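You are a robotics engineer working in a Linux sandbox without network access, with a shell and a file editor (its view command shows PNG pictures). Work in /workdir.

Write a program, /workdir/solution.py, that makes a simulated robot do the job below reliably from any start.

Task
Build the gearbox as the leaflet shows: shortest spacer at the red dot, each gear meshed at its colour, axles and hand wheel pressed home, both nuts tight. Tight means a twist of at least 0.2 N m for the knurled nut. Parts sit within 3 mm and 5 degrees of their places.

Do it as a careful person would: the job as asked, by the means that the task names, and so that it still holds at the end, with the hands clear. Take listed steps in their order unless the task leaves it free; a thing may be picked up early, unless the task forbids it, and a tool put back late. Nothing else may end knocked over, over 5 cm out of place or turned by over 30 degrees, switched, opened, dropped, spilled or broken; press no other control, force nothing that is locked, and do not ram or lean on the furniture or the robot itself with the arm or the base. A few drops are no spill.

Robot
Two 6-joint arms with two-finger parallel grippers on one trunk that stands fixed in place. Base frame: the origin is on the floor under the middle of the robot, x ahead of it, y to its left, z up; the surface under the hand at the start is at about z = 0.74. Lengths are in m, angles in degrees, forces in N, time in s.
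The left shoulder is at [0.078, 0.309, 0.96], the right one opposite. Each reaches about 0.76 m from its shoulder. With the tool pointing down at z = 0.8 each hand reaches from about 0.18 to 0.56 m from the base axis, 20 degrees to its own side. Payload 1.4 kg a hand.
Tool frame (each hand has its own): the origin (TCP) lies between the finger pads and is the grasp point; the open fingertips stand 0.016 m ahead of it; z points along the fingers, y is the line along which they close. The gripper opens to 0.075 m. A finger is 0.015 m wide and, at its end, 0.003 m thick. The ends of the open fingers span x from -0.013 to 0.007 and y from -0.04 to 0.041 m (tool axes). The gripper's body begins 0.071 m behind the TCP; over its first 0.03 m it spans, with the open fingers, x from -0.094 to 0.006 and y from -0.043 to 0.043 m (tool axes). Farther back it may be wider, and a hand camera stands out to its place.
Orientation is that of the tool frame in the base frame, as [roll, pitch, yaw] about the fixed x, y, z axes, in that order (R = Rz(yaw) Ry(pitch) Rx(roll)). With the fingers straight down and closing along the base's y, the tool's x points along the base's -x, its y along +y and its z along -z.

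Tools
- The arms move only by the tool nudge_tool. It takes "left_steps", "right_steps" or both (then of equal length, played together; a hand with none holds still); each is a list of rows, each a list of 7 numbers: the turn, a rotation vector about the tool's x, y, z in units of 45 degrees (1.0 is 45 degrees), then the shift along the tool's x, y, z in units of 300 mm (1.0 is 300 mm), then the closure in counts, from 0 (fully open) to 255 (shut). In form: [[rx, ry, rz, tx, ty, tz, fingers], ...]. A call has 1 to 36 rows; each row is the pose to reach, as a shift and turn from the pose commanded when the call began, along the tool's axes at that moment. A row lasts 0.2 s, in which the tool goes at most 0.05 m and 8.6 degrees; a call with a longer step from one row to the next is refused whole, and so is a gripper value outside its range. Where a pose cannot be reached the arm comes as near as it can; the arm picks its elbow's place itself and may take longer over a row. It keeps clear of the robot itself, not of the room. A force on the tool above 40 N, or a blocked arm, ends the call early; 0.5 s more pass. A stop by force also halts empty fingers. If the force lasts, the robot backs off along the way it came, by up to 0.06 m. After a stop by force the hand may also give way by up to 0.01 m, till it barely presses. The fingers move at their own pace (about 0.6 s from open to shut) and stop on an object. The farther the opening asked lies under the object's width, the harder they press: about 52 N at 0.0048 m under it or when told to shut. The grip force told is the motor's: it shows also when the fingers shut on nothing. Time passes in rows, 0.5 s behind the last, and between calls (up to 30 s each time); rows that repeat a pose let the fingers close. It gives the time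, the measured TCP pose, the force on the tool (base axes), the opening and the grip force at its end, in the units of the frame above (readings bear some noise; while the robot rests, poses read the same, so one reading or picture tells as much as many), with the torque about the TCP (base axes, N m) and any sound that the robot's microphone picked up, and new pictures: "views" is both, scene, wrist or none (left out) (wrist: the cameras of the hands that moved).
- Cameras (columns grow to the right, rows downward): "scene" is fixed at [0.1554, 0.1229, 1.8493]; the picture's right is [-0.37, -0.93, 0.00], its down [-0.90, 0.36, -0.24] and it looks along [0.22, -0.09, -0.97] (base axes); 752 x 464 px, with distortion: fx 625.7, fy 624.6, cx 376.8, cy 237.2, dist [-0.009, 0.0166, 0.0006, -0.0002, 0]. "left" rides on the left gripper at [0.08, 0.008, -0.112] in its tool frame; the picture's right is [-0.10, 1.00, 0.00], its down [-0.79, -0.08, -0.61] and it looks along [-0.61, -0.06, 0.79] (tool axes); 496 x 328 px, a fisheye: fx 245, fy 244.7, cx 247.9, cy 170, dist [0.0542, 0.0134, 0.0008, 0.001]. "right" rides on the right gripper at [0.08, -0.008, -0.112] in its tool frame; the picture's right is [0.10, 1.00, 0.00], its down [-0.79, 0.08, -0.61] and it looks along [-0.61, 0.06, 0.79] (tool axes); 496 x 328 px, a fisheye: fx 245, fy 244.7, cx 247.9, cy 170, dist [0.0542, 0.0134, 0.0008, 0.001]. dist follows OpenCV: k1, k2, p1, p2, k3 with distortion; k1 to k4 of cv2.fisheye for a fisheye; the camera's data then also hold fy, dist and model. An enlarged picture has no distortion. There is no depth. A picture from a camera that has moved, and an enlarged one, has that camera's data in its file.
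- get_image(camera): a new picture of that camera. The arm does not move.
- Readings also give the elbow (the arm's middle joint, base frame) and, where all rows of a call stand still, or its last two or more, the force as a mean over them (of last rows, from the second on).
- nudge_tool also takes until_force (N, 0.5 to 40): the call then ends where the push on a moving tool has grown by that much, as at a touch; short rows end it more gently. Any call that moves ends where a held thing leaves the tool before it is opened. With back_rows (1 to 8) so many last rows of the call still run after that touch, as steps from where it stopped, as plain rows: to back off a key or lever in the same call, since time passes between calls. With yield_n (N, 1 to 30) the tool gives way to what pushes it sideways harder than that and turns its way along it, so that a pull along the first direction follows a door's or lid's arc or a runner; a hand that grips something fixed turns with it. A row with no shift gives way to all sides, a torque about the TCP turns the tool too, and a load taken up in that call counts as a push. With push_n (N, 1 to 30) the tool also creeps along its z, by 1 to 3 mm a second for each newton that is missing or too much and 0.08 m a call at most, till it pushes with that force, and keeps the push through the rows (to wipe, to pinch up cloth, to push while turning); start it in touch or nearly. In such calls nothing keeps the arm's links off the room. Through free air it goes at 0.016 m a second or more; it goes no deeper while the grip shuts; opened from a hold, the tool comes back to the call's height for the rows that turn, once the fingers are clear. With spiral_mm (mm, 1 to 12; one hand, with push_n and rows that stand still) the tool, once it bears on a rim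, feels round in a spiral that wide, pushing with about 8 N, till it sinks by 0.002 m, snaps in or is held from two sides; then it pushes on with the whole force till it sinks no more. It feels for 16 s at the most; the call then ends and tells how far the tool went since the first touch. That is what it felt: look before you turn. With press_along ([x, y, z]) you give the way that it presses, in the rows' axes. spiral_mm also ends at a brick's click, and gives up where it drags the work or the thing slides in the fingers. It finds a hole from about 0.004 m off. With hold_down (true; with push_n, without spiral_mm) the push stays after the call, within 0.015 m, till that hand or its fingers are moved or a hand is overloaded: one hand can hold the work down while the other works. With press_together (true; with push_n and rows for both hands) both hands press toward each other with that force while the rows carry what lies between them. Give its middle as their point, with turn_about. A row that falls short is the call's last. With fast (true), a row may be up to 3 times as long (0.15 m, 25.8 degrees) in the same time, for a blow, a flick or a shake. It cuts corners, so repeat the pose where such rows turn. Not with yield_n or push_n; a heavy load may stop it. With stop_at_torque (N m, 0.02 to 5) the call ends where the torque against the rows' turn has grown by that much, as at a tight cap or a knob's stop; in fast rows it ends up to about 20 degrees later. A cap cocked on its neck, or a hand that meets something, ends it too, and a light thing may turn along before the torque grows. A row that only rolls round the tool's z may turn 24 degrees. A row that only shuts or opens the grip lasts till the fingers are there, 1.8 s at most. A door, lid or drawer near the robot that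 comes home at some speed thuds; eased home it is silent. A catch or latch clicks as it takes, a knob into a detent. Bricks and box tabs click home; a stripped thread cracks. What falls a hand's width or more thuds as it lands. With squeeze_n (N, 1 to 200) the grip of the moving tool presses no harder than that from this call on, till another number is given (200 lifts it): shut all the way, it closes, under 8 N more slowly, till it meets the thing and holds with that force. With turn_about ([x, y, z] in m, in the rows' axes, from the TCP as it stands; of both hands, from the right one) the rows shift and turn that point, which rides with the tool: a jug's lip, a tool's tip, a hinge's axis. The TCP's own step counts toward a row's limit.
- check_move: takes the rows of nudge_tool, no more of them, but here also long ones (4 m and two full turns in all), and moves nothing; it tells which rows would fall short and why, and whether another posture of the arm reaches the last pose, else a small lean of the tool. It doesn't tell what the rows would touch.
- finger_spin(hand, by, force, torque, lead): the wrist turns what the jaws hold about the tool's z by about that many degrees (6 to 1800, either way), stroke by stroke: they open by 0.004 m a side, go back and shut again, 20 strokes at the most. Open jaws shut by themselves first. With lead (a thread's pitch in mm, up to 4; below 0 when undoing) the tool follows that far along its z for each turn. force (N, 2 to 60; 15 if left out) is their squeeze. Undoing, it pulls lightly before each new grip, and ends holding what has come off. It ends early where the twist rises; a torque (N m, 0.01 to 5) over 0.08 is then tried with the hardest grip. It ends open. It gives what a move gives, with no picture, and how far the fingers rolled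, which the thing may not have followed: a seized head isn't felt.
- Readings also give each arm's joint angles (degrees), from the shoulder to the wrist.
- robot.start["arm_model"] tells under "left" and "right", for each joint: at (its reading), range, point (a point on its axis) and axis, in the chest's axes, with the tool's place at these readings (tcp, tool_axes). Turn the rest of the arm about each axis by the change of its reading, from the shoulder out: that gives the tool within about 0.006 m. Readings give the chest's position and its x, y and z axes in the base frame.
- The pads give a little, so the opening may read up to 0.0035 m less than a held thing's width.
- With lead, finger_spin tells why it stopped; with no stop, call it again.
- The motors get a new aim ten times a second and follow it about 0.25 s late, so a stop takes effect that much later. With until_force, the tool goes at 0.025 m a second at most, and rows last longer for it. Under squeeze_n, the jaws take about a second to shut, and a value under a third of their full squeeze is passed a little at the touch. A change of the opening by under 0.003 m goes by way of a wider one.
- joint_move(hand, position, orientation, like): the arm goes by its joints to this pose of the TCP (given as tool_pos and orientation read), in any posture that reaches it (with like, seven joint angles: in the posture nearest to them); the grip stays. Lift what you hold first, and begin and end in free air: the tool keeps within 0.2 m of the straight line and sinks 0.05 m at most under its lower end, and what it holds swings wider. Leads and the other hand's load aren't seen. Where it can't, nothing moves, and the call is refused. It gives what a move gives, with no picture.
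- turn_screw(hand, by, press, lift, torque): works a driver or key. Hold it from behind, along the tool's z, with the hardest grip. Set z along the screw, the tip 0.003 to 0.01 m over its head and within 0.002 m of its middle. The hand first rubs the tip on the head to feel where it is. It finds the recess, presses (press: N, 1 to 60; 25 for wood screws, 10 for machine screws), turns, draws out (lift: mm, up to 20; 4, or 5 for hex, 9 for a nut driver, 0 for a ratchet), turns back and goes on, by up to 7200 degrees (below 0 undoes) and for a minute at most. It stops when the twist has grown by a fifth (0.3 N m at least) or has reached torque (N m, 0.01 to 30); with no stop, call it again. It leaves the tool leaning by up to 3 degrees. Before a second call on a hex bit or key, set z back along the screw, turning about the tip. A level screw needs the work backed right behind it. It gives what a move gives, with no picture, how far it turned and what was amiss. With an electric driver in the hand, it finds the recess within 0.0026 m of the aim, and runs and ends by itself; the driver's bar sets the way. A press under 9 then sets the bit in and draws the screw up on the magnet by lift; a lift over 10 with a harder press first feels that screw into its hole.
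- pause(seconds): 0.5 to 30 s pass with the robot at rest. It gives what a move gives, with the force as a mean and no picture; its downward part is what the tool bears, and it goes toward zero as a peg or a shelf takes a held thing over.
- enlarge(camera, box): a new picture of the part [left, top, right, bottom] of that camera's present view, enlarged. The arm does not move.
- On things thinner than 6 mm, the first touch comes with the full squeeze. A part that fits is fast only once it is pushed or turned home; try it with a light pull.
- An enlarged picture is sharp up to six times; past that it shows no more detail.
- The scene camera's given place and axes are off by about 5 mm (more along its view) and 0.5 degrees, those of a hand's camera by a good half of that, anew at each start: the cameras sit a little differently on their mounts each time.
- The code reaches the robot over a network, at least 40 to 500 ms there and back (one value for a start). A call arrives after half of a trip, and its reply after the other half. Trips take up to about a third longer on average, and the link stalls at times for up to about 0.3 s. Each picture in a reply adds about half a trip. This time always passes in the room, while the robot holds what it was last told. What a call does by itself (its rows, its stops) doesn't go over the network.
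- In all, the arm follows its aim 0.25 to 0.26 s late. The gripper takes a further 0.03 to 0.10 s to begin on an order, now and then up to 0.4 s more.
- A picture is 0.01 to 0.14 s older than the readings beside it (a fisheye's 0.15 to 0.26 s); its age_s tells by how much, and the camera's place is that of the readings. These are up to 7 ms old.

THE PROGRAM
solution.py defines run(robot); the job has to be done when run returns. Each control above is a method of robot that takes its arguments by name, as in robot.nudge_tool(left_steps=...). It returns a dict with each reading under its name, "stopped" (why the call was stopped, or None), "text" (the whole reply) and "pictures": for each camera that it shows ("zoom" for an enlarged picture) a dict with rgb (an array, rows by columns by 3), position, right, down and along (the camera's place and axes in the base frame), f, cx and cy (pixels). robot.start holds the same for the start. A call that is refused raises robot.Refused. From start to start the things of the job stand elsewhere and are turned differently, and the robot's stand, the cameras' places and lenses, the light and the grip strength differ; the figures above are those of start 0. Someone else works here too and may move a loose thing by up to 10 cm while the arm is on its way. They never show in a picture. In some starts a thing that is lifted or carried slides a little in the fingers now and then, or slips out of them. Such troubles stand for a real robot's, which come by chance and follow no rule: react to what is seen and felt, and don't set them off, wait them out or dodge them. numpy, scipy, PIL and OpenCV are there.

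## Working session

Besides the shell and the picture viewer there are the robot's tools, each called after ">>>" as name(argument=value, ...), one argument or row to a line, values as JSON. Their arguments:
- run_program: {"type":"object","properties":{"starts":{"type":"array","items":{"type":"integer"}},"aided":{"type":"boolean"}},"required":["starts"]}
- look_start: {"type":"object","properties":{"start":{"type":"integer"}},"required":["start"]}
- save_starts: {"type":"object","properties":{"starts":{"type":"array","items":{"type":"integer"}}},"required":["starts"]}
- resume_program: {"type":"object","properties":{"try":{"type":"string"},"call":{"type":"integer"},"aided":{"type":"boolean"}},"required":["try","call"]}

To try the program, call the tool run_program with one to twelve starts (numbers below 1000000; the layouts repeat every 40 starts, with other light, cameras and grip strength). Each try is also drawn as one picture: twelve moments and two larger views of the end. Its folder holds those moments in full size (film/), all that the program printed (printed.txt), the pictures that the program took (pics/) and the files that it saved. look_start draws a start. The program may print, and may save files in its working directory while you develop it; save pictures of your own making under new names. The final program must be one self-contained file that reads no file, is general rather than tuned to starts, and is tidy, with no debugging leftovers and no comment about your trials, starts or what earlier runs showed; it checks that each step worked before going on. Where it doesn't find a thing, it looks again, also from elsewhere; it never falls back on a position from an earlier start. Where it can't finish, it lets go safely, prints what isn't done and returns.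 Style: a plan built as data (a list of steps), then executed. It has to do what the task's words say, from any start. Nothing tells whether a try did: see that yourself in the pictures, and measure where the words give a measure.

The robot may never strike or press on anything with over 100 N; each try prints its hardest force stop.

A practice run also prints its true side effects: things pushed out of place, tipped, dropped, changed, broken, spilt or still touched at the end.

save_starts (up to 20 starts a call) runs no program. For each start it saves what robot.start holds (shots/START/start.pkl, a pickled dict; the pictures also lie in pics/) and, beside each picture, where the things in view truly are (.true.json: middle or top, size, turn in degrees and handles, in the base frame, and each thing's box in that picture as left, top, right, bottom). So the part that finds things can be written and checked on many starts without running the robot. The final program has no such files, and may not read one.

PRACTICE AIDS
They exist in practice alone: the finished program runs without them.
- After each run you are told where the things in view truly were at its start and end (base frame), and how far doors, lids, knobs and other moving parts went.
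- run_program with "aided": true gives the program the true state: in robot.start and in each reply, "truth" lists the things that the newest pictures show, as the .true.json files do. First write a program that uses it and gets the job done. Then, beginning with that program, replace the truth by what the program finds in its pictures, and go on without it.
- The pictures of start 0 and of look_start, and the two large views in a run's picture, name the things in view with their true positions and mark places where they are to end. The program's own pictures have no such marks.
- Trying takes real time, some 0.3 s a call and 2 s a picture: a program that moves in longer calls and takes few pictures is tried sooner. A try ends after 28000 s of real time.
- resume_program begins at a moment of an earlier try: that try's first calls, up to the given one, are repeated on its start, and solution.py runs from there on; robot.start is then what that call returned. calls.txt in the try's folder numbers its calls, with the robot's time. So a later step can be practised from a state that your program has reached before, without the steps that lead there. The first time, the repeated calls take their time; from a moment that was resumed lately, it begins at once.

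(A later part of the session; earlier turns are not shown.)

```bash
cd /workdir; cat dev/build.py; cat src/10_base.py src/20_arm.py
```

```text
import glob,sys
src=''.join(open(f).read() for f in sorted(glob.glob('/workdir/src/*.py'))).rstrip('\n')+'\n'
open('/workdir/dev/sol.py','w').write(src)
if len(sys.argv)>1:
    if sys.argv[1]=='final': open('/workdir/solution.py','w').write(src)
    else: open('/workdir/solution.py','w').write(src+'\n\n'+''.join(open('/workdir/dev/'+f).read() for f in sys.argv[1:]))
"""Builds the gearbox with two arms, guided by the hand cameras.

The arms are first calibrated against the base plate, then the bench is surveyed, and the steps
of PLAN are carried out one by one, each checked in pictures before the next begins.
Lengths are in mm, angles in radians, and poses are 4 x 4 matrices in the robot's base frame.
"""
import functools
import itertools
from collections import namedtuple

import cv2
import numpy as np
from scipy.optimize import linear_sum_assignment
from scipy.spatial import ConvexHull
from scipy.spatial.transform import Rotation

DEG = np.pi / 180
TABLE = 740.0                   # heights of the bench top and of a tray's floor
TRAY = 744.0
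PLATE = 22.0                    # thickness of the base plate
AXLE_X = (-60.45, -20.15, 20.15, 60.45)     # along the plate, from the red dot to the orange one
STUD_X = (-108.0, 108.0)
STUD_TOP = 82.0                 # heights over the plate
AXLE_TOP = 72.0
HUB_TOP = 82.0
THREAD = 6.4                    # how far a nut has to be screwed down, at one mm a turn
UP = np.array([0.0, 0.0, 1.0])


class Trouble(Exception):
    """A step did not work out as it should."""


# ---------------------------------------------------------------- geometry

def rot(vector):
    return cv2.Rodrigues(np.asarray(vector, float))[0]


def rotvec(matrix):
    return Rotation.from_matrix(matrix[:3, :3]).as_rotvec()


def pose(place=(0, 0, 0), turn=None):
    result = np.eye(4)
    result[:3, 3] = place
    if turn is not None:
        result[:3, :3] = turn
    return result


def upright(x, y, z, yaw=0.0):
    return pose((x, y, z), rot(yaw * UP))


def twist(six):
    """The pose made of a shift (first three numbers) and a rotation vector (last three)."""
    return pose(six[:3], rot(six[3:]))


def untwist(matrix):
    return np.r_[matrix[:3, 3], rotvec(matrix)]


def inv(matrix):
    return pose(-matrix[:3, :3].T @ matrix[:3, 3], matrix[:3, :3].T)


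def carry(matrix, points):
    return np.asarray(points, float) @ matrix[:3, :3].T + matrix[:3, 3]


def carry_spread(matrix, covariance):
    """The covariance of a small shift and turn, told in the frame that this pose is given in."""
    turn, lever = np.kron(np.eye(2), matrix[:3, :3]), np.eye(6)
    lever[:3, 3:] = np.cross(np.eye(3), matrix[:3, 3])
    return lever @ turn @ covariance @ (lever @ turn).T


def raised(matrix, height):
    return pose(height * UP) @ matrix


def turned(matrix, vector, about):
    """The pose turned by a rotation vector about a point, both given in the base frame."""
    return pose(about, rot(vector)) @ pose(-np.asarray(about)) @ matrix


def yaw_of(matrix):
    """The turn about its own z that is left of a pose when it is set upright."""
    return np.arctan2(matrix[1, 0] - matrix[0, 1], matrix[0, 0] + matrix[1, 1])


def spun(matrix, yaw):
    return matrix @ upright(0, 0, 0, yaw - yaw_of(matrix))


def tilt_of(matrix):
    return np.arccos(np.clip(matrix[2, 2], -1, 1))


def wrap(angle, period=2 * np.pi):
    return (angle + period / 2) % period - period / 2


def norm(vectors):
    return np.linalg.norm(vectors, axis=-1)


def unit(vectors):
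    return vectors / (norm(vectors)[..., None] + 1e-12)


def radial(angles):
    angles = np.asarray(angles, float)
    return np.stack([np.cos(angles), np.sin(angles), np.zeros_like(angles)], -1)


def span(reach, step):
    count = int(round(reach / step))
    return step * np.arange(-count, count + 1)


def grid(*axes):
    return np.stack(np.meshgrid(*axes, indexing="ij"), -1).reshape(-1, len(axes)).astype(float)


def square(reach, step):
    return grid(span(reach, step), span(reach, step), (0,))


class Solid:
    """A convex body, for telling what hides or touches what."""

    def __init__(self, corners):
        self.corners = np.asarray(corners, float)
        planes = np.unique(ConvexHull(self.corners).equations.round(6), axis=0)
        self.normals, self.offsets = planes[:, :3], planes[:, 3]

    def skin(self, step):
        """Points all over its surface."""
        points = []
        for face in self.corners[ConvexHull(self.corners).simplices]:
            shares = np.linspace(0, 1, 2 + int(2 * norm(np.ptp(face, axis=0)) / step))
            shares = grid(shares, shares)
            points.append(face[0] + shares[shares.sum(1) < 1.001] @ (face[1:] - face[0]))
        points = np.vstack(points)
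        _, some = np.unique(np.round(points / step), axis=0, return_index=True)
        return np.vstack([self.corners, points[some]])

    def holds(self, points):
        return (points @ self.normals.T + self.offsets < 0).all(1)

    def blocks(self, eye, points, beyond=-0.8):
        """Whether the line of sight to each point, lengthened by `beyond`, meets the body."""
        rays = points - eye
        length = norm(rays)
        rate = (rays / length[:, None]) @ self.normals.T
        cross = -(self.normals @ eye + self.offsets) / np.where(rate == 0, 1e-12, rate)
        enter = np.where(rate < 0, cross, 0).max(1)
        leave = np.where(rate < 0, np.inf, cross).min(1)
        return enter < np.minimum(leave, length + beyond)


def block(xs, ys, zs):
    return Solid(grid(xs, ys, zs))


def walls(x, y, thickness, zs):
    return [block(xs, ys, zs) for side in (-1, 1) for xs, ys in
            (((side * x, side * (x - thickness)), (-y, y)), ((-x, x), (side * y, side * (y - thickness))))]


def drum(radius, low, high, x=0.0):
    ring = radius * radial(np.arange(16) * np.pi / 8)
    return Solid(np.vstack([ring + (x, 0, low), ring + (x, 0, high)]))


# ---------------------------------------------------------------- the arms

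# The arm with its upper arm upright and its forearm level, from the foot of the first joint.
JOINT_POINTS = np.array([[0, 0, 0], [20, 0, 40.9], [20, 0, 304.9], [265, 0, 364.9],
                         [265, 0, 290.9], [265, 0, 290.9]])
JOINT_AXES = np.array([[0, 0, 1], [0, 1, 0], [0, 1, 0], [0, 1, 0], [1, 0, 0], [0, 0, 1]], float)
JOINT_RANGE = DEG * np.array([[-120, 120], [-60, 118], [-48, 85], [-178, -2], [-88, 88],
                              [-118, 118]])
TOOL_DOWN = np.diag([-1.0, 1.0, -1.0])
TOOL_AT_ZERO = pose((221, 0, 124.6), TOOL_DOWN)
LINK_MASS = np.array([0.1, 1.2, 0.9, 0.45, 0.35, 0.7])
LINK_MIDDLE = np.array([[20, 0, 41], [20, 0, 173], [142, 0, 335], [285, 0, 328], [265, 0, 256],
                        [265, 0, 225]])
FULL_OPEN = 75.0
FINGERTIP = 14.5                # how far the fingers stand ahead of the tool's origin

# What an arm's readings leave out, each with its usual value and its spread: joint offsets, sag
# for each N m, the camera's shift and turn on its mount, and the shift and turn of the whole arm.
ERROR_MEAN = np.r_[np.zeros(6), DEG * np.array([0.045, 0.06, 0.45, 1.1]), np.zeros(9),
                   DEG * np.array([0, -0.8, 0])]
ERROR_SPREAD = np.r_[DEG * np.array([0.7, 1, 1, 4, 4, 4]), DEG * np.array([0.02, 0.06, 0.2, 0.5]),
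                     [3, 3, 3], [0.3 * DEG] * 3, [12, 12, 8], DEG * np.array([0.2, 0.5, 0.1])]
MOUNT_ERROR = slice(10, 16)
RESTING = np.diag([1.3] * 3 + [0.4 * DEG] * 3) ** 2     # how a tool comes to rest off its command


def link_poses(angles, foot):
    links, link = [], pose(foot)
    for angle, point, axis in zip(angles, JOINT_POINTS, JOINT_AXES):
        turn = rot(angle * axis)
        link = link @ pose(point - turn @ point, turn)
        links.append(link)
    return np.array(links)


def forward(angles, foot):
    return link_poses(angles, foot)[-1] @ TOOL_AT_ZERO


def inverse(tool, foot):
    """The joint angles for a tool pose; out of reach, the elbow comes out straight."""
    wrist = carry(tool, (-44, 0, -166.3)) - foot
    swing = np.arctan2(wrist[1], wrist[0])
    local = rot(-swing * UP) @ tool[:3, :3] @ TOOL_DOWN
    pitch = np.arctan2(local[0, 2], local[2, 2])
    out = np.hypot(wrist[0], wrist[1]) + 74 * np.sin(pitch) - 20
    high = wrist[2] + 74 * np.cos(pitch) - 40.9
    upper, fore = 264.0, np.hypot(245, 60)
    bend = np.arccos(np.clip((out ** 2 + high ** 2 - upper ** 2 - fore ** 2) / (2 * upper * fore),
                             -1, 1))
    shoulder = np.arctan2(out, high) - np.arctan2(fore * np.sin(bend), upper + fore * np.cos(bend))
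    elbow = bend - np.arctan2(245, 60)
    return np.array([swing, shoulder, elbow, pitch - shoulder - elbow,
                     -np.arcsin(np.clip(local[1, 2], -1, 1)), np.arctan2(local[1, 0], local[1, 1])])


def joint_room(angles):
    return np.minimum(angles - JOINT_RANGE[:, 0], JOINT_RANGE[:, 1] - angles).min()


def gravity_torques(links):
    turns, places = links[:, :3, :3], links[:, :3, 3]
    middles, points, axes = (np.einsum("nij,nj->ni", turns, v)
                             for v in (LINK_MIDDLE, JOINT_POINTS, JOINT_AXES))
    lever = np.cumsum((LINK_MASS[:, None] * (middles + places))[::-1], 0)[::-1] \
        - np.cumsum(LINK_MASS[::-1])[::-1, None] * (points + places)
    return 9.81e-3 * (lever[:, 0] * axes[:, 1] - lever[:, 1] * axes[:, 0])


def true_tool(read, foot, error):
    """Where the tool really is when it is read at this pose."""
    angles = inverse(read, foot)
    links = link_poses(angles, foot)
    bent = angles + error[:6] + np.r_[0, error[6:10], 0] * gravity_torques(links)
    return pose(foot) @ twist(error[16:]) @ link_poses(bent, np.zeros(3))[-1] @ inv(links[-1]) @ read


def tool_turn(yaw, lean=0.0):
    """Fingers down, the camera facing toward `yaw`, the fingertips leant that way by `lean`."""
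    return rot(yaw * UP) @ TOOL_DOWN @ rot((0, -lean, 0))


def finger(side, *levels):
    """A piece of a finger, from (z, back edge, inner face, outer face) at each level."""
    return Solid([(x, side * y, z) for z, back, inner, outer in levels
                  for x in (back, 5.7) for y in (inner, outer)])


FINGER_LEVELS = ((FINGERTIP, -5.3, 0, 2.8), (-14.5, -31.3, 0.3, 8), (-44, -60, 2, 21),
                 (-50, -94, 0, 25), (-68, -94, 0, 28))
FINGERS = {side: [finger(side, *FINGER_LEVELS[i:i + 2]) for i in range(4)] for side in (-1, 1)}
HAND_BODY = [block((-94, 7), (-52, 52), (-62, -86)), drum(31, -200, -86, x=-44),
             block((-90, -44), (-20, 20), (-115, -86))]
CAMERA_STALK = block((-15, 94), (-21, 21), (-126, -98))
WRIST_MOTOR = block((235, 365), (-35, 35), (258, 400))
HAND_CORNERS = np.vstack([solid.corners for solid in HAND_BODY + [CAMERA_STALK]])
DECK_FRONT, DECK_TOP = 166.0, 866.0     # the robot's body, on which the arms stand


def hand_solids(tool, width):
    solids = [(tool, solid) for solid in HAND_BODY]
    for side, pieces in FINGERS.items():
        at = tool @ pose((0, side * width / 2, 0))
        solids += [(at, piece) for piece in pieces]
    return solids


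class Hand:
    """One arm with its gripper and camera. Its poses are true ones unless named `read`."""

    def __init__(self, robot, name):
        self.robot, self.name = robot, name
        model, start = robot.start["arm_model"][name], robot.start
        self.side = np.sign(model["point"][0][1])
        chest = 1000 * np.round(start["chest position"], 3)
        self.foot = chest + 1000 * np.array(model["point"][0])
        self.lens = start["pictures"][name]
        self.error = ERROR_MEAN.copy()
        self.white = np.ones(3)         # the colour in which its camera shows white
        self.heard = ""
        self.note(start)
        self.read = pose(chest + 1000 * np.array(model["tcp"]),
                         rot(rotvec(np.array(model["tool_axes"]).T)))
        self.read_mount = inv(self.read) @ camera_pose(self.lens)
        self.aim = self.read            # the pose last commanded, as it would be read
        self.doubt = np.zeros((6, 6))   # its covariance: after a stop it is only roughly known
        self.opening = FULL_OPEN        # the opening last commanded
        self.holds = None               # the part in the fingers, and its pose in the tool's frame
        self.grip = None

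    def call(self, control, **arguments):
        try:
            return getattr(self.robot, control)(**arguments)
        except self.robot.Refused as refusal:
            raise Trouble(f"the robot refused a call ({refusal})") from refusal

    def note(self, reply):
        self.reply = reply
        self.heard += " ".join(line for line in reply["text"].splitlines() if "heard" in line)
        self.read = pose(1000 * np.array(reply[self.name + "_tool_pos"]), Rotation.from_euler(
            "xyz", reply[self.name + "_orientation"], degrees=True).as_matrix())
        self.width = 1000 * reply[self.name + "_grip_width"]
        self.force = np.array(reply.get(self.name + "_mean force", reply[self.name + "_ft_force"]))
        return reply

    @property
    def tool(self):
        return true_tool(self.read, self.foot, self.error)

    @property
    def mount(self):
        return self.read_mount @ twist(self.error[MOUNT_ERROR])

    def reading_for(self, tool):
        read = tool
        for _ in range(4):
            read = read @ inv(true_tool(read, self.foot, self.error)) @ tool
        return read

    def angles_for(self, tool):
        """Close to the joint angles that would be read with the tool at this pose."""
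        mounted = inv(pose(self.foot) @ twist(self.error[16:])) @ tool
        sag = np.r_[0, self.error[6:10], 0] * (0, 10, 5, 0.3, 0, 0)
        return inverse(mounted, np.zeros(3)) - self.error[:6] - sag

    def room(self, tool):
        """How far the nearest joint stays from its end; none if the hand would meet the body."""
        angles = self.angles_for(tool)
        x, _, z = carry(forward(angles, self.foot), HAND_CORNERS).T
        return joint_room(angles) if ((x > DECK_FRONT) | (z > DECK_TOP)).all() else 0.0

    def bearing(self, point):
        return np.arctan2(point[1] - self.foot[1], point[0] - self.foot[0])

    def send(self, aims, opening=None, **options):
        """Plays commanded poses, one to a row. Gives why the arm was stopped, or None."""
        if opening is not None:
            self.opening = float(np.clip(opening, 0, FULL_OPEN))
        closure = 255 * (1 - self.opening / FULL_OPEN)
        for first in range(0, len(aims), 36):
            chunk = aims[first:first + 36]
            steps = [untwist(inv(self.aim) @ aim) for aim in chunk]
            rows = [np.r_[s[3:] / (45 * DEG), s[:3] / 300, closure].tolist() for s in steps]
            reply = self.note(self.call("nudge_tool", **{self.name + "_steps": rows}, **options))
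            self.aim, self.doubt = chunk[-1], carry_spread(inv(chunk[-1]) @ self.aim, self.doubt)
            if reply["stopped"] or "out of reach" in reply["text"]:
                self.aim, self.doubt = self.read, 9 * RESTING
            if reply["stopped"] and self.holds and "left the tool" in reply["stopped"]:
                raise Trouble(f"the {self.holds.name} slipped out of the fingers")
            if reply["stopped"]:
                return reply["stopped"]
        return None

    def move(self, *tools, step=25.0, opening=None, **options):
        """Goes in straight lines through these poses, by `step` mm to a row at the most."""
        aims, last = [], self.aim
        for tool in tools:
            way = untwist(inv(last) @ self.reading_for(tool))
            count = 1 + int(max(norm(way[:3]) / step, norm(way[3:]) / min(7 * DEG, step * DEG)))
            aims += [last @ twist(way * (i + 1) / count) for i in range(count)]
            last = aims[-1]
        return self.send(aims + aims[-1:] * (step > 5), opening, **options)

    def take_aim(self):
        """In free air, corrects what is known of the commanded pose by where the tool rests."""
        miss = untwist(inv(self.aim) @ self.read)
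        if norm(miss[:3]) > 7:
            self.doubt = self.doubt + 9 * RESTING
        gain = self.doubt @ np.linalg.inv(self.doubt + RESTING)
        self.aim, self.doubt = self.aim @ twist(gain @ miss), self.doubt - gain @ self.doubt

    def fingers(self, opening, **options):
        self.send([self.aim], opening, **options)

    def look(self, points=None, margin=4.0):
        """A picture: the whole view, or enlarged round these points of the base frame."""
        if points is None:
            data = self.call("get_image", camera=self.name)["pictures"][self.name]
        else:
            pixels = lens_pixels(self.lens, carry(inv(self.tool @ self.mount), points))
            size = np.array(self.lens["rgb"].shape[1::-1])
            half = np.minimum(np.maximum(np.ptp(pixels, axis=0) / 2 + margin, 42), size / 2)
            middle = np.clip((pixels.min(0) + pixels.max(0)) / 2, half, size - half)
            box = [int(round(v)) for v in np.r_[middle - half, middle + half]]
            data = self.call("enlarge", camera=self.name, box=box)["pictures"]["zoom"]
        self.read = camera_pose(data) @ inv(self.read_mount)
        if self.holds:
            self.holds.pose = self.tool @ self.grip
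        return Picture(data, self)
```

```bash
cd /workdir; cat src/30_vision.py src/40_shapes.py
```

```text
# ---------------------------------------------------------------- pictures

# Hue, its half width (degrees) and the least saturation of each paint, with white made neutral.
PAINTS = {"red": (0, 11, 0.5), "orange": (21, 10, 0.6), "brass": (40, 11, 0.58),
          "yellow": (50, 10, 0.6), "green": (125, 30, 0.3), "teal": (183, 17, 0.35),
          "blue": (221, 19, 0.4), "purple": (275, 30, 0.3), "wood": (40, 10, 0.2)}


def camera_pose(data):
    axes = np.array([data["right"], data["down"], data["along"]], float).T
    return pose(1000 * np.array(data["position"]), rot(rotvec(axes)))


def lens_pixels(lens, points):
    """Pixels of points given in the camera's frame."""
    if lens.get("model") == "fisheye":
        off = np.hypot(points[..., 0], points[..., 1]) + 1e-9
        angle = np.arctan2(off, points[..., 2])
        scale = angle * np.polyval(np.r_[lens["dist"][::-1], 1], angle ** 2) / off
    else:
        scale = 1 / np.maximum(points[..., 2], 1e-3)
    return points[..., :2] * scale[..., None] * (lens["f"], lens.get("fy", lens["f"])) \
        + (lens["cx"], lens["cy"])


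def sample(image, pixels):
    """Values of an image at an (n, m, 2) array of pixels."""
    return cv2.remap(image, np.clip(pixels, -9, 9999).astype(np.float32), None, cv2.INTER_LINEAR,
                     borderMode=cv2.BORDER_REPLICATE)


def ramp(values, low, high):
    return np.clip((values - low) / (high - low), 0, 1)


def paint_key(rgb, paint):
    """An image that is about one higher on things of this paint than beside them."""
    rgb = rgb.astype(np.float32)
    if paint == "white":
        return 3 * np.log(rgb.min(2) + 10)
    if paint == "black":
        return -1.1 * np.log(rgb.max(2) + 8)
    hue, saturation, value = cv2.split(cv2.cvtColor(rgb, cv2.COLOR_RGB2HSV))
    if paint == "grey":
        return ramp(saturation, 0.3, 0.2)
    middle, half, least = PAINTS[paint]
    return ramp(np.abs(wrap(hue - middle, 360)), half + 2, half - 2) \
        * ramp(saturation, least - 0.06, least + 0.06) * ramp(value, 12, 24)


def hidden(eye, points, solids, beyond=-0.8):
    """Which points lie behind any of these (pose, solid) pairs."""
    result = np.zeros(len(points), bool)
    for at, solid in solids:
        back = inv(at)
        result |= solid.blocks(carry(back, eye), carry(back, points), beyond)
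    return result


class Picture:
    """A hand camera's picture, with the pose from which it was taken."""

    def __init__(self, data, hand):
        self.lens, self.hand, self.read, self.width = data, hand, hand.read, hand.width
        self.size = np.array(data["rgb"].shape[1::-1])
        self.place()

    @property
    @functools.lru_cache(maxsize=6)
    def rgb(self):
        return cv2.GaussianBlur(self.lens["rgb"].astype(np.float32), (0, 0), 0.7)

    def place(self):
        self.tool = true_tool(self.read, self.hand.foot, self.hand.error)
        self.camera = self.tool @ self.hand.mount
        self.eye = self.camera[:3, 3]

    def pixels(self, points):
        return lens_pixels(self.lens, carry(inv(self.camera), points))

    def pixel_size(self, point):
        return norm(point - self.eye) / self.lens["f"]

    def shows(self, points, solids=()):
        pixels = self.pixels(points)
        inside = ((pixels > 2) & (pixels < self.size - 3)).all(-1)
        return inside & ~hidden(self.eye, points, hand_solids(self.tool, self.width) + list(solids))

    @functools.lru_cache(maxsize=10)
    def key(self, paint):
        return paint_key(self.rgb / self.hand.white, paint)

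    def open_view(self, solids=()):
        """A mask of the pixels that show neither its own hand nor any of the solids."""
        mask = np.ones(self.rgb.shape[:2], np.uint8)
        for at, solid in hand_solids(self.tool, self.width) + list(solids):
            corners = carry(at, solid.corners)
            between = (corners[:, None] + corners).reshape(-1, 3) / 2
            cv2.fillConvexPoly(mask, cv2.convexHull(self.pixels(between).astype(np.int32)), 0)
        return cv2.erode(mask, np.ones((7, 7)), borderValue=0)


# Points of edges, the way each edge runs, the way out of the thing, and whether it is its outline.
Edges = namedtuple("Edges", "points along outward outline")
Fit = namedtuple("Fit", "pose support information")


def best_fit(fits):
    return max(fits, key=lambda found: found.support)


def joined(pieces):
    return Edges(*(np.concatenate(column) for column in zip(*pieces)))


def chosen(edges, mask):
    return Edges(*(column[mask] for column in edges))


def line_edges(start, end, outward, step=2.0, outline=True):
    start, end = np.asarray(start, float), np.asarray(end, float)
    count = max(1, int(round(norm(end - start) / step)))
    points = start + (np.arange(count)[:, None] + 0.5) / count * (end - start)
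    return Edges(points, np.tile(unit(end - start), (count, 1)),
                 np.tile(unit(np.asarray(outward, float)), (count, 1)), np.full(count, outline))


def ring_edges(middle, radius, hole=False, outline=True, arc=(0, 2 * np.pi)):
    count = max(3, int((14 + 2 * radius) * (arc[1] - arc[0]) / (2 * np.pi)))
    out = radial(arc[0] + (np.arange(count) + 0.5) / count * (arc[1] - arc[0]))
    return Edges(middle + radius * out, np.cross(UP, out), -out if hole else out,
                 np.full(count, outline))


def plate_edges(length, width, corner, height, step=4.0):
    pieces, x, y = [], length / 2, width / 2
    for quarter, (i, j) in enumerate(((1, 1), (-1, 1), (-1, -1), (1, -1))):
        pieces.append(ring_edges((i * (x - corner), j * (y - corner), height), corner,
                                 arc=(quarter * np.pi / 2, (quarter + 1) * np.pi / 2)))
    for s in (-1, 1):
        pieces.append(line_edges((corner - x, s * y, height), (x - corner, s * y, height),
                                 (0, s, 0), step))
        pieces.append(line_edges((s * x, corner - y, height), (s * x, y - corner, height),
                                 (s, 0, 0), step))
    return joined(pieces)


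def edges_in_view(picture, shape, at, solids):
    """The shape's edges that the picture shows, their pixels, and their outward normals there."""
    edges = shape.edges(carry(inv(at), picture.eye))
    edges = chosen(edges, picture.shows(carry(at, edges.points), solids))
    pixels, ahead, outside = (picture.pixels(carry(at, edges.points + 0.05 * way))
                              for way in (0, edges.along, edges.outward))
    normals = unit((ahead - pixels)[:, ::-1] * (1, -1))
    normals *= np.where(((outside - pixels) * normals).sum(1) < 0, -1, 1)[:, None]
    return edges, pixels, normals


def edge_weights(normals):
    """Weights by which the ends of a long thing count nearly as much as its sides."""
    weights = np.exp(8 * (normals @ normals.T - 1)).sum(1) ** -0.8
    return weights / weights.mean()


def contrast(picture, paint, pixels, across):
    """How much each of the pixels looks like the outline of a thing of this paint, up to 1."""
    if paint != "steel":
        key = picture.key(paint)
        return np.clip(sample(key, pixels - across) - sample(key, pixels + across), -1, 1)
    inner, outer, before, after = (np.log(sample(picture.rgb, pixels + side * way) + 10)
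                                   for way in (across, across[:, ::-1] * (1, -1))
                                   for side in (-1, 1))
    return np.tanh(3 * norm(inner - outer)) - 0.7 * np.tanh(3 * norm(before - after))


def outline_scores(picture, shape, at, shifts, slack, solids=()):
    """How well the outline shows (up to 1) with the shape shifted by each of `shifts`, and how
    many of its points are in view. An edge counts if it lies within `slack` of its place."""
    edges, _, normals = edges_in_view(picture, shape, at, solids)
    keep = np.flatnonzero(edges.outline)
    if len(keep) < 6:
        return np.zeros(len(shifts)), 0
    some = keep[np.linspace(0, len(keep) - 1, min(len(keep), 90)).astype(int)]
    points, weights = carry(at, edges.points[some]), edge_weights(normals[some]) / len(some)
    across = max(1.3, slack / picture.pixel_size(at[:3, 3])) * normals[some]
    scores = [contrast(picture, shape.paint, picture.pixels(points + batch), across) @ weights
              for batch in np.array_split(shifts[:, None], 1 + len(shifts) // 500)]
    return np.concatenate(scores), len(keep)


def shift_scores(pictures, shape, at, shifts, slack, solids=()):
    total = []
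    for cue in shape.cues:
        scores, counts = zip(*(outline_scores(p, cue, at, shifts, slack, solids) for p in pictures))
        if sum(counts):
            total.append(np.average(scores, 0, counts))
    return np.mean(total, 0) if total else np.zeros(len(shifts))


def best_shift(pictures, shape, at, shifts, slack, solids=()):
    """The shifted pose whose outline shows best over all pictures, and its score."""
    scores = shift_scores(pictures, shape, at, shifts, slack, solids)
    return pose(shifts[scores.argmax()]) @ at, scores.max()


def find_edges(picture, shape, edges, pixels, normals, reach):
    """How far out along its normal each edge is seen (pixels), and whether it is seen at all."""
    steps = span(reach + 1.5, 0.5)
    places = pixels[:, None] + steps[:, None] * normals[:, None]
    colours = sample(picture.rgb, places)
    change = norm(colours[:, 4:] - colours[:, :-4])
    strength = change / (colours[:, 2:-2].max(2) + 25)
    if shape.paint != "steel":
        key = sample(picture.key(shape.paint), places[:, :-4] - 1.5 * normals[:, None]) \
            - sample(picture.key(shape.paint), places[:, 4:] + 1.5 * normals[:, None])
        strength *= np.where(edges.outline[:, None], ramp(key, 0, 0.3), 1)
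    peak = (change[:, 1:-1] >= change[:, :-2]) & (change[:, 1:-1] > change[:, 2:])
    merit = peak * np.tanh(strength[:, 1:-1] / 0.25) * (1 - 0.4 * (steps[3:-3] / reach) ** 2)
    row, best = np.arange(len(pixels)), merit.argmax(1) + 1
    before, here, after = (change[row, best + i] for i in (-1, 0, 1))
    between = np.clip(0.5 * (before - after) / np.minimum(before - 2 * here + after, -1e-6), -1, 1)
    return steps[2:-2][best] + 0.5 * between, peak[row, best - 1] & (strength[row, best] > 0.07)


def fit(pictures, shape, at, spread, reaches, solids=(), start=None, trust=1.0):
    """Fits the shape's pose to its edges, beginning at `start`. `spread` says how far from `at` it
    may lie, along and about its own axes, and `reaches` how far edges are sought in each round.
    The support is the share of the edges in view that were found."""
    size = 6 + 2 * len(pictures)
    weak = np.r_[spread, [0.3 if len(pictures) > 1 else 1e-4] * (size - 6)]
    prior = np.diag(1 / np.maximum(weak, 1e-6) ** 2)
    state = np.zeros(size)
    if start is not None:
        state[:6] = untwist(inv(at) @ start)
    for reach in reaches:
        now, columns, total = at @ twist(state[:6]), [], 0
        for i, picture in enumerate(pictures):
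            edges, pixels, normals = edges_in_view(picture, shape, now, solids)
            if len(pixels) < 4:
                continue
            grain, own = picture.pixel_size(now[:3, 3]), slice(6 + 2 * i, 8 + 2 * i)
            width = max(2.0, reach / grain)
            miss, seen = find_edges(picture, shape, edges, pixels + state[own] / grain, normals, width)
            row = np.zeros((len(pixels), size))
            row[:, own] = normals / grain
            for j, nudge in enumerate(1e-4 * np.eye(6)):
                moved = picture.pixels(carry(at @ twist(state[:6] + nudge), edges.points))
                row[:, j] = ((moved - pixels) * normals).sum(1) / 1e-4
            columns.append((row[seen], miss[seen], np.full(seen.sum(), width / 4),
                            edge_weights(normals)[seen]))
            total += len(pixels)
        if total < 10:
            return Fit(at, 0.0, np.zeros((6, 6)))
        rows, misses, grains, shares = (np.concatenate(column) for column in zip(*columns))
        change = np.zeros(size)
        for soft in (4, 2, 1.5, 1, 1, 1):
            weights = trust / ((soft * grains) ** 2 + (misses - rows @ change) ** 2)
            information = rows.T @ (weights[:, None] * rows)
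            change = np.linalg.solve(information + prior, rows.T @ (weights * misses) - prior @ state)
        state += change
    support = shares[np.abs(misses - rows @ change) < 2 * grains].sum() / total
    return Fit(at @ twist(state[:6]), support, information[:6, :6])


# ---------------------------------------------------------------- shapes

class Shape:
    """A rigid thing: its paint, its convex pieces, and the edges that it shows to an eye."""

    def __init__(self, paint, solids, edges=None):
        self.paint, self.solids, self.fixed_edges = paint, solids, edges
        self.corners = np.vstack([solid.corners for solid in solids])
        self.height = self.corners[:, 2].max()
        self.middle = self.height / 2 * UP
        self.size = norm(self.corners - self.middle).max()
        self.is_long = self.height > 0.8 * np.ptp(self.corners[:, 0])
        self.cues = [self]              # the outlines by which it is sought

    def all_edges(self, eye):
        return self.fixed_edges

    def edges(self, eye):
        edges = self.all_edges(eye)
        own = [(np.eye(4), solid) for solid in self.solids]
        return chosen(edges, ~hidden(eye, edges.points + 0.1 * edges.outward, own))


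class Round(Shape):
    """A stack of drums (radius, foot, top) on one axis, with circles (radius, height) on top."""

    def __init__(self, paint, drums, circles=(), chamfer=0.0):
        self.drums = [(radius, foot + chamfer, top - chamfer) for radius, foot, top in drums]
        super().__init__(paint, [Solid(np.vstack([drum(*d).corners, drum(r - chamfer, *z).corners]))
                                 for d, (r, *z) in zip(self.drums, drums)])
        self.circles, self.radius = circles, max(d[0] for d in drums)

    def all_edges(self, eye):
        pieces = [ring_edges(height * UP, radius, outline=False) for radius, height in self.circles]
        facing = np.arctan2(eye[1], eye[0])
        for radius, foot, top in self.drums:
            half = np.arccos(min(1.0, radius / np.hypot(eye[0], eye[1])))
            near, far = (facing - half, facing + half), (facing + half, facing - half + 2 * np.pi)
            for level, open_face in ((top, eye[2] > top), (foot, eye[2] < foot)):
                if open_face:
                    pieces.append(ring_edges(level * UP, radius, arc=far))
                if half > 0:
                    pieces.append(ring_edges(level * UP, radius, outline=not open_face, arc=near))
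            for out in radial(near) if half > 0 else ():
                pieces.append(line_edges(radius * out + foot * UP, radius * out + top * UP, out))
        edges = joined(pieces)
        own = [(np.eye(4), solid) for solid in self.solids]
        backed = hidden(eye, edges.points + 0.6 * edges.outward, own, beyond=200)
        return edges._replace(outline=edges.outline & ~backed)


class Rod(Round):
    """A rod or tube with chamfered ends. It is sought by its cap as much as by its sides, and by
    their contrast rather than by a colour."""

    def __init__(self, radius, length, chamfer, *bore):
        circles = [(each, length) for each in (radius - chamfer, *bore)]
        super().__init__("steel", [(radius, 0, length)], circles, chamfer)
        self.cues = [self, Shape("steel", self.solids, joined(
            [ring_edges(z * UP, r) for r, z in circles + [(radius, length - chamfer)]]))]


def spacer(length):
    return Round("black", [(7, 0, length)], [(6.5, length), (4.9, length)], 0.5)


Teeth = namedtuple("Teeth", "count root foot top")
WHEEL_TEETH = Teeth(28, 25.4, 0.0, 8.0)
PINION_TEETH = Teeth(12, 9.4, 8.0, 22.0)
TOOTH = 4.2                     # a tooth's length


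def tooth_edges(teeth):
    """The rim of a toothed wheel's upper face; one tooth points along x."""
    pieces, pitch, half = [], 2 * np.pi / teeth.count, 1.3 / teeth.root
    for angle in pitch * np.arange(teeth.count):
        pieces.append(ring_edges(teeth.top * UP, teeth.root, outline=False,
                                 arc=(angle + half, angle + pitch - half)))
    return joined(pieces)


class Gear(Shape):
    """A stack of toothed wheels, which may carry a plain hub."""

    def __init__(self, paint, teeth=(WHEEL_TEETH, PINION_TEETH), hub=None):
        self.teeth, self.hub = teeth, hub
        rims = [tooth_edges(each) for each in teeth]
        if not hub:
            rims.append(ring_edges(teeth[-1].top * UP, 4.3, hole=True, outline=False))

        def drums(tooth):
            return [(each.root + tooth, each.foot, each.top) for each in teeth] \
                + ([(hub.radius, teeth[-1].top, hub.height)] if hub else [])
        super().__init__(paint, [drum(*d) for d in drums(TOOTH)], joined(rims))
        self.cues = [Round(paint, drums(0.7 * TOOTH))]
        self.radius = WHEEL_TEETH.root + TOOTH

    def all_edges(self, eye):
        if not self.hub:
            return self.fixed_edges
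        edges = joined([self.fixed_edges, self.hub.all_edges(eye)])
        return edges._replace(outline=edges.outline & False)

    def phased(self, picture, at, solids=()):
        """The pose turned about its axis so that the teeth lie as the picture shows them."""
        turns, colours = np.arange(0, 90, 0.25) * DEG, np.log(picture.rgb + 10)
        merit = np.zeros(len(turns))
        solids = list(solids) + [(at, solid) for solid in self.solids]
        angles = np.arange(0, 360, 1.0) * DEG
        for teeth in self.teeth:
            face, ring = (carry(at, (teeth.root + out) * radial(angles) + (teeth.top + 0.05) * UP)
                          for out in (-1.5, 1.6))
            seen = picture.shows(ring, solids) & picture.shows(face, solids)
            if seen.sum() < 40:
                continue
            face, ring = sample(colours, picture.pixels(np.array([face[seen], ring[seen]])))
            flat = np.exp(-norm(face - ring) / 0.25)
            wave = ((flat - flat.mean()) * np.exp(1j * teeth.count * angles[seen])).mean()
            merit += (wave * np.exp(-1j * teeth.count * turns)).real
        return at @ upright(0, 0, 0, wrap(turns[merit.argmax()], np.pi / 2))


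class Plate(Shape):
    """The base plate. A side that shows as a narrow band gives its edge `depth` under the top."""

    def __init__(self, depth):
        self.depth, self.rim = depth, plate_edges(250, 80, 12.3, 0)
        self.marks = joined([ring_edges((x, y, 0), radius, hole=True)
                             for y, radius in ((-31, 5.95), (0, 4)) for x in AXLE_X])
        solids = [block((-123, 123), (-38, 38), (-PLATE, -0.1))]
        solids += [drum(3, 0, STUD_TOP, x) for x in STUD_X]
        super().__init__("white", solids, joined([self.rim, self.marks]))

    def all_edges(self, eye):
        facing = (unit(eye - self.rim.points) * self.rim.outward).sum(1, keepdims=True)
        lowered = self.rim.points - self.depth * UP * ((facing > 0) & (facing < 0.3))
        return joined([self.rim._replace(points=lowered), self.marks])


def finger_edges(width):
    pieces = []
    for side in (-1, 1):
        def at(x, thick, z):
            return x, side * (width / 2 + thick), z
        pieces += [line_edges(at(5.7, 3.0, 12), at(5.7, 7.9, -14.5), (0, side, 0)),
                   line_edges(at(5.7, 7.9, -14.5), at(5.7, 18.7, -40), (0, side, 0)),
                   line_edges(at(-6.9, 0, 12), at(-19.4, 0, -1.5), (0, -side, 0)),
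                   line_edges(at(-19.4, 0.05, -1.5), at(-47.4, 2.05, -32), (0, -side, 0)),
                   line_edges(at(5.7, 0.4, 13.7), at(5.7, 2.2, 13.7), UP, 0.4)]
    return joined(pieces)


BASE = Plate(0)
BASE_LOOKS = (BASE, Plate(16.2))        # which of the two stands out depends on the light
BASE_RIM = Shape("white", BASE.solids[:1], BASE.rim)
AXLE = Rod(4, 88, 1.5)
HUB = Round("orange", [(9, 7.5, 34)], [(8.5, 34), (4.8, 34)], 0.5)
HUB_ROD = Rod(9, 26.5, 0.5, 4.8)
PILLAR = Round("yellow", [(10, 0, 62)], [(9.5, 62), (3.9, 62)], 0.5)
NUT = Round("brass", [(12.7, 3, 13), (8, 0, 3.4)], [(12.5, 13), (3.9, 13)], 0.3)
HAND_WHEEL = Round("purple", [(21.55, 0, 15.5)])
BRIDGE_HOLES = joined([ring_edges((x, 0, 6), radius, hole=True, outline=False)
                       for x, radius in zip(STUD_X + AXLE_X, (3.8, 3.8, 4.8, 4.8, 4.8, 10))])
BRIDGE = Shape("teal", [block((-117, 117), (-16.8, 16.8), (0, 5.9))],
               joined([plate_edges(236, 34, 5, 6), BRIDGE_HOLES]))
BRIDGE.cues.append(Shape("steel", BRIDGE.solids, BRIDGE_HOLES._replace(outline=~BRIDGE_HOLES.outline)))
SOCKETS = grid((81,), (-87.5, -32.5, 22.5, 77.5), (TRAY - TABLE,))
TRAY_RIM = Shape("grey", [block((-125, 125), (-125, 125), (0, TRAY - TABLE))]
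                 + walls(125, 125, 5, (0, 9)), plate_edges(250, 250, 10, 6, 8))
FLOORS = (BASE.solids[0], TRAY_RIM.solids[0])
AXLE_RACK = [block((x - 7, x + 7), (y - 7, y + 7), (0, 26)) for x, y, _ in SOCKETS] \
    + [block((6, 12), (y - 3, y + 3), (0, 12)) for _, y, _ in SOCKETS] \
    + [block(xs, (y - 5, y + 5), (0, top)) for y in (-35, 25)
       for xs, top in (((-97, -51), 15.5), ((-97, -92), 21), ((-56, -51), 21))]
GEAR_RACK = [block((82, 88), (y - 3, y + 3), (0, 18)) for y in (-85, -20)]
LEAFLET = Shape("grey", [block((0.4 * z, 180), (-212, 212), (0, z + 20)) for z in range(0, 280, 20)],
                joined([line_edges((0, -210, 2), (0, 210, 2), (-1, 0, 0), 8)]
                       + [line_edges((0, y, 2), (40, y, 102), (0, y, 0), 5) for y in (-212, 212)]))
```

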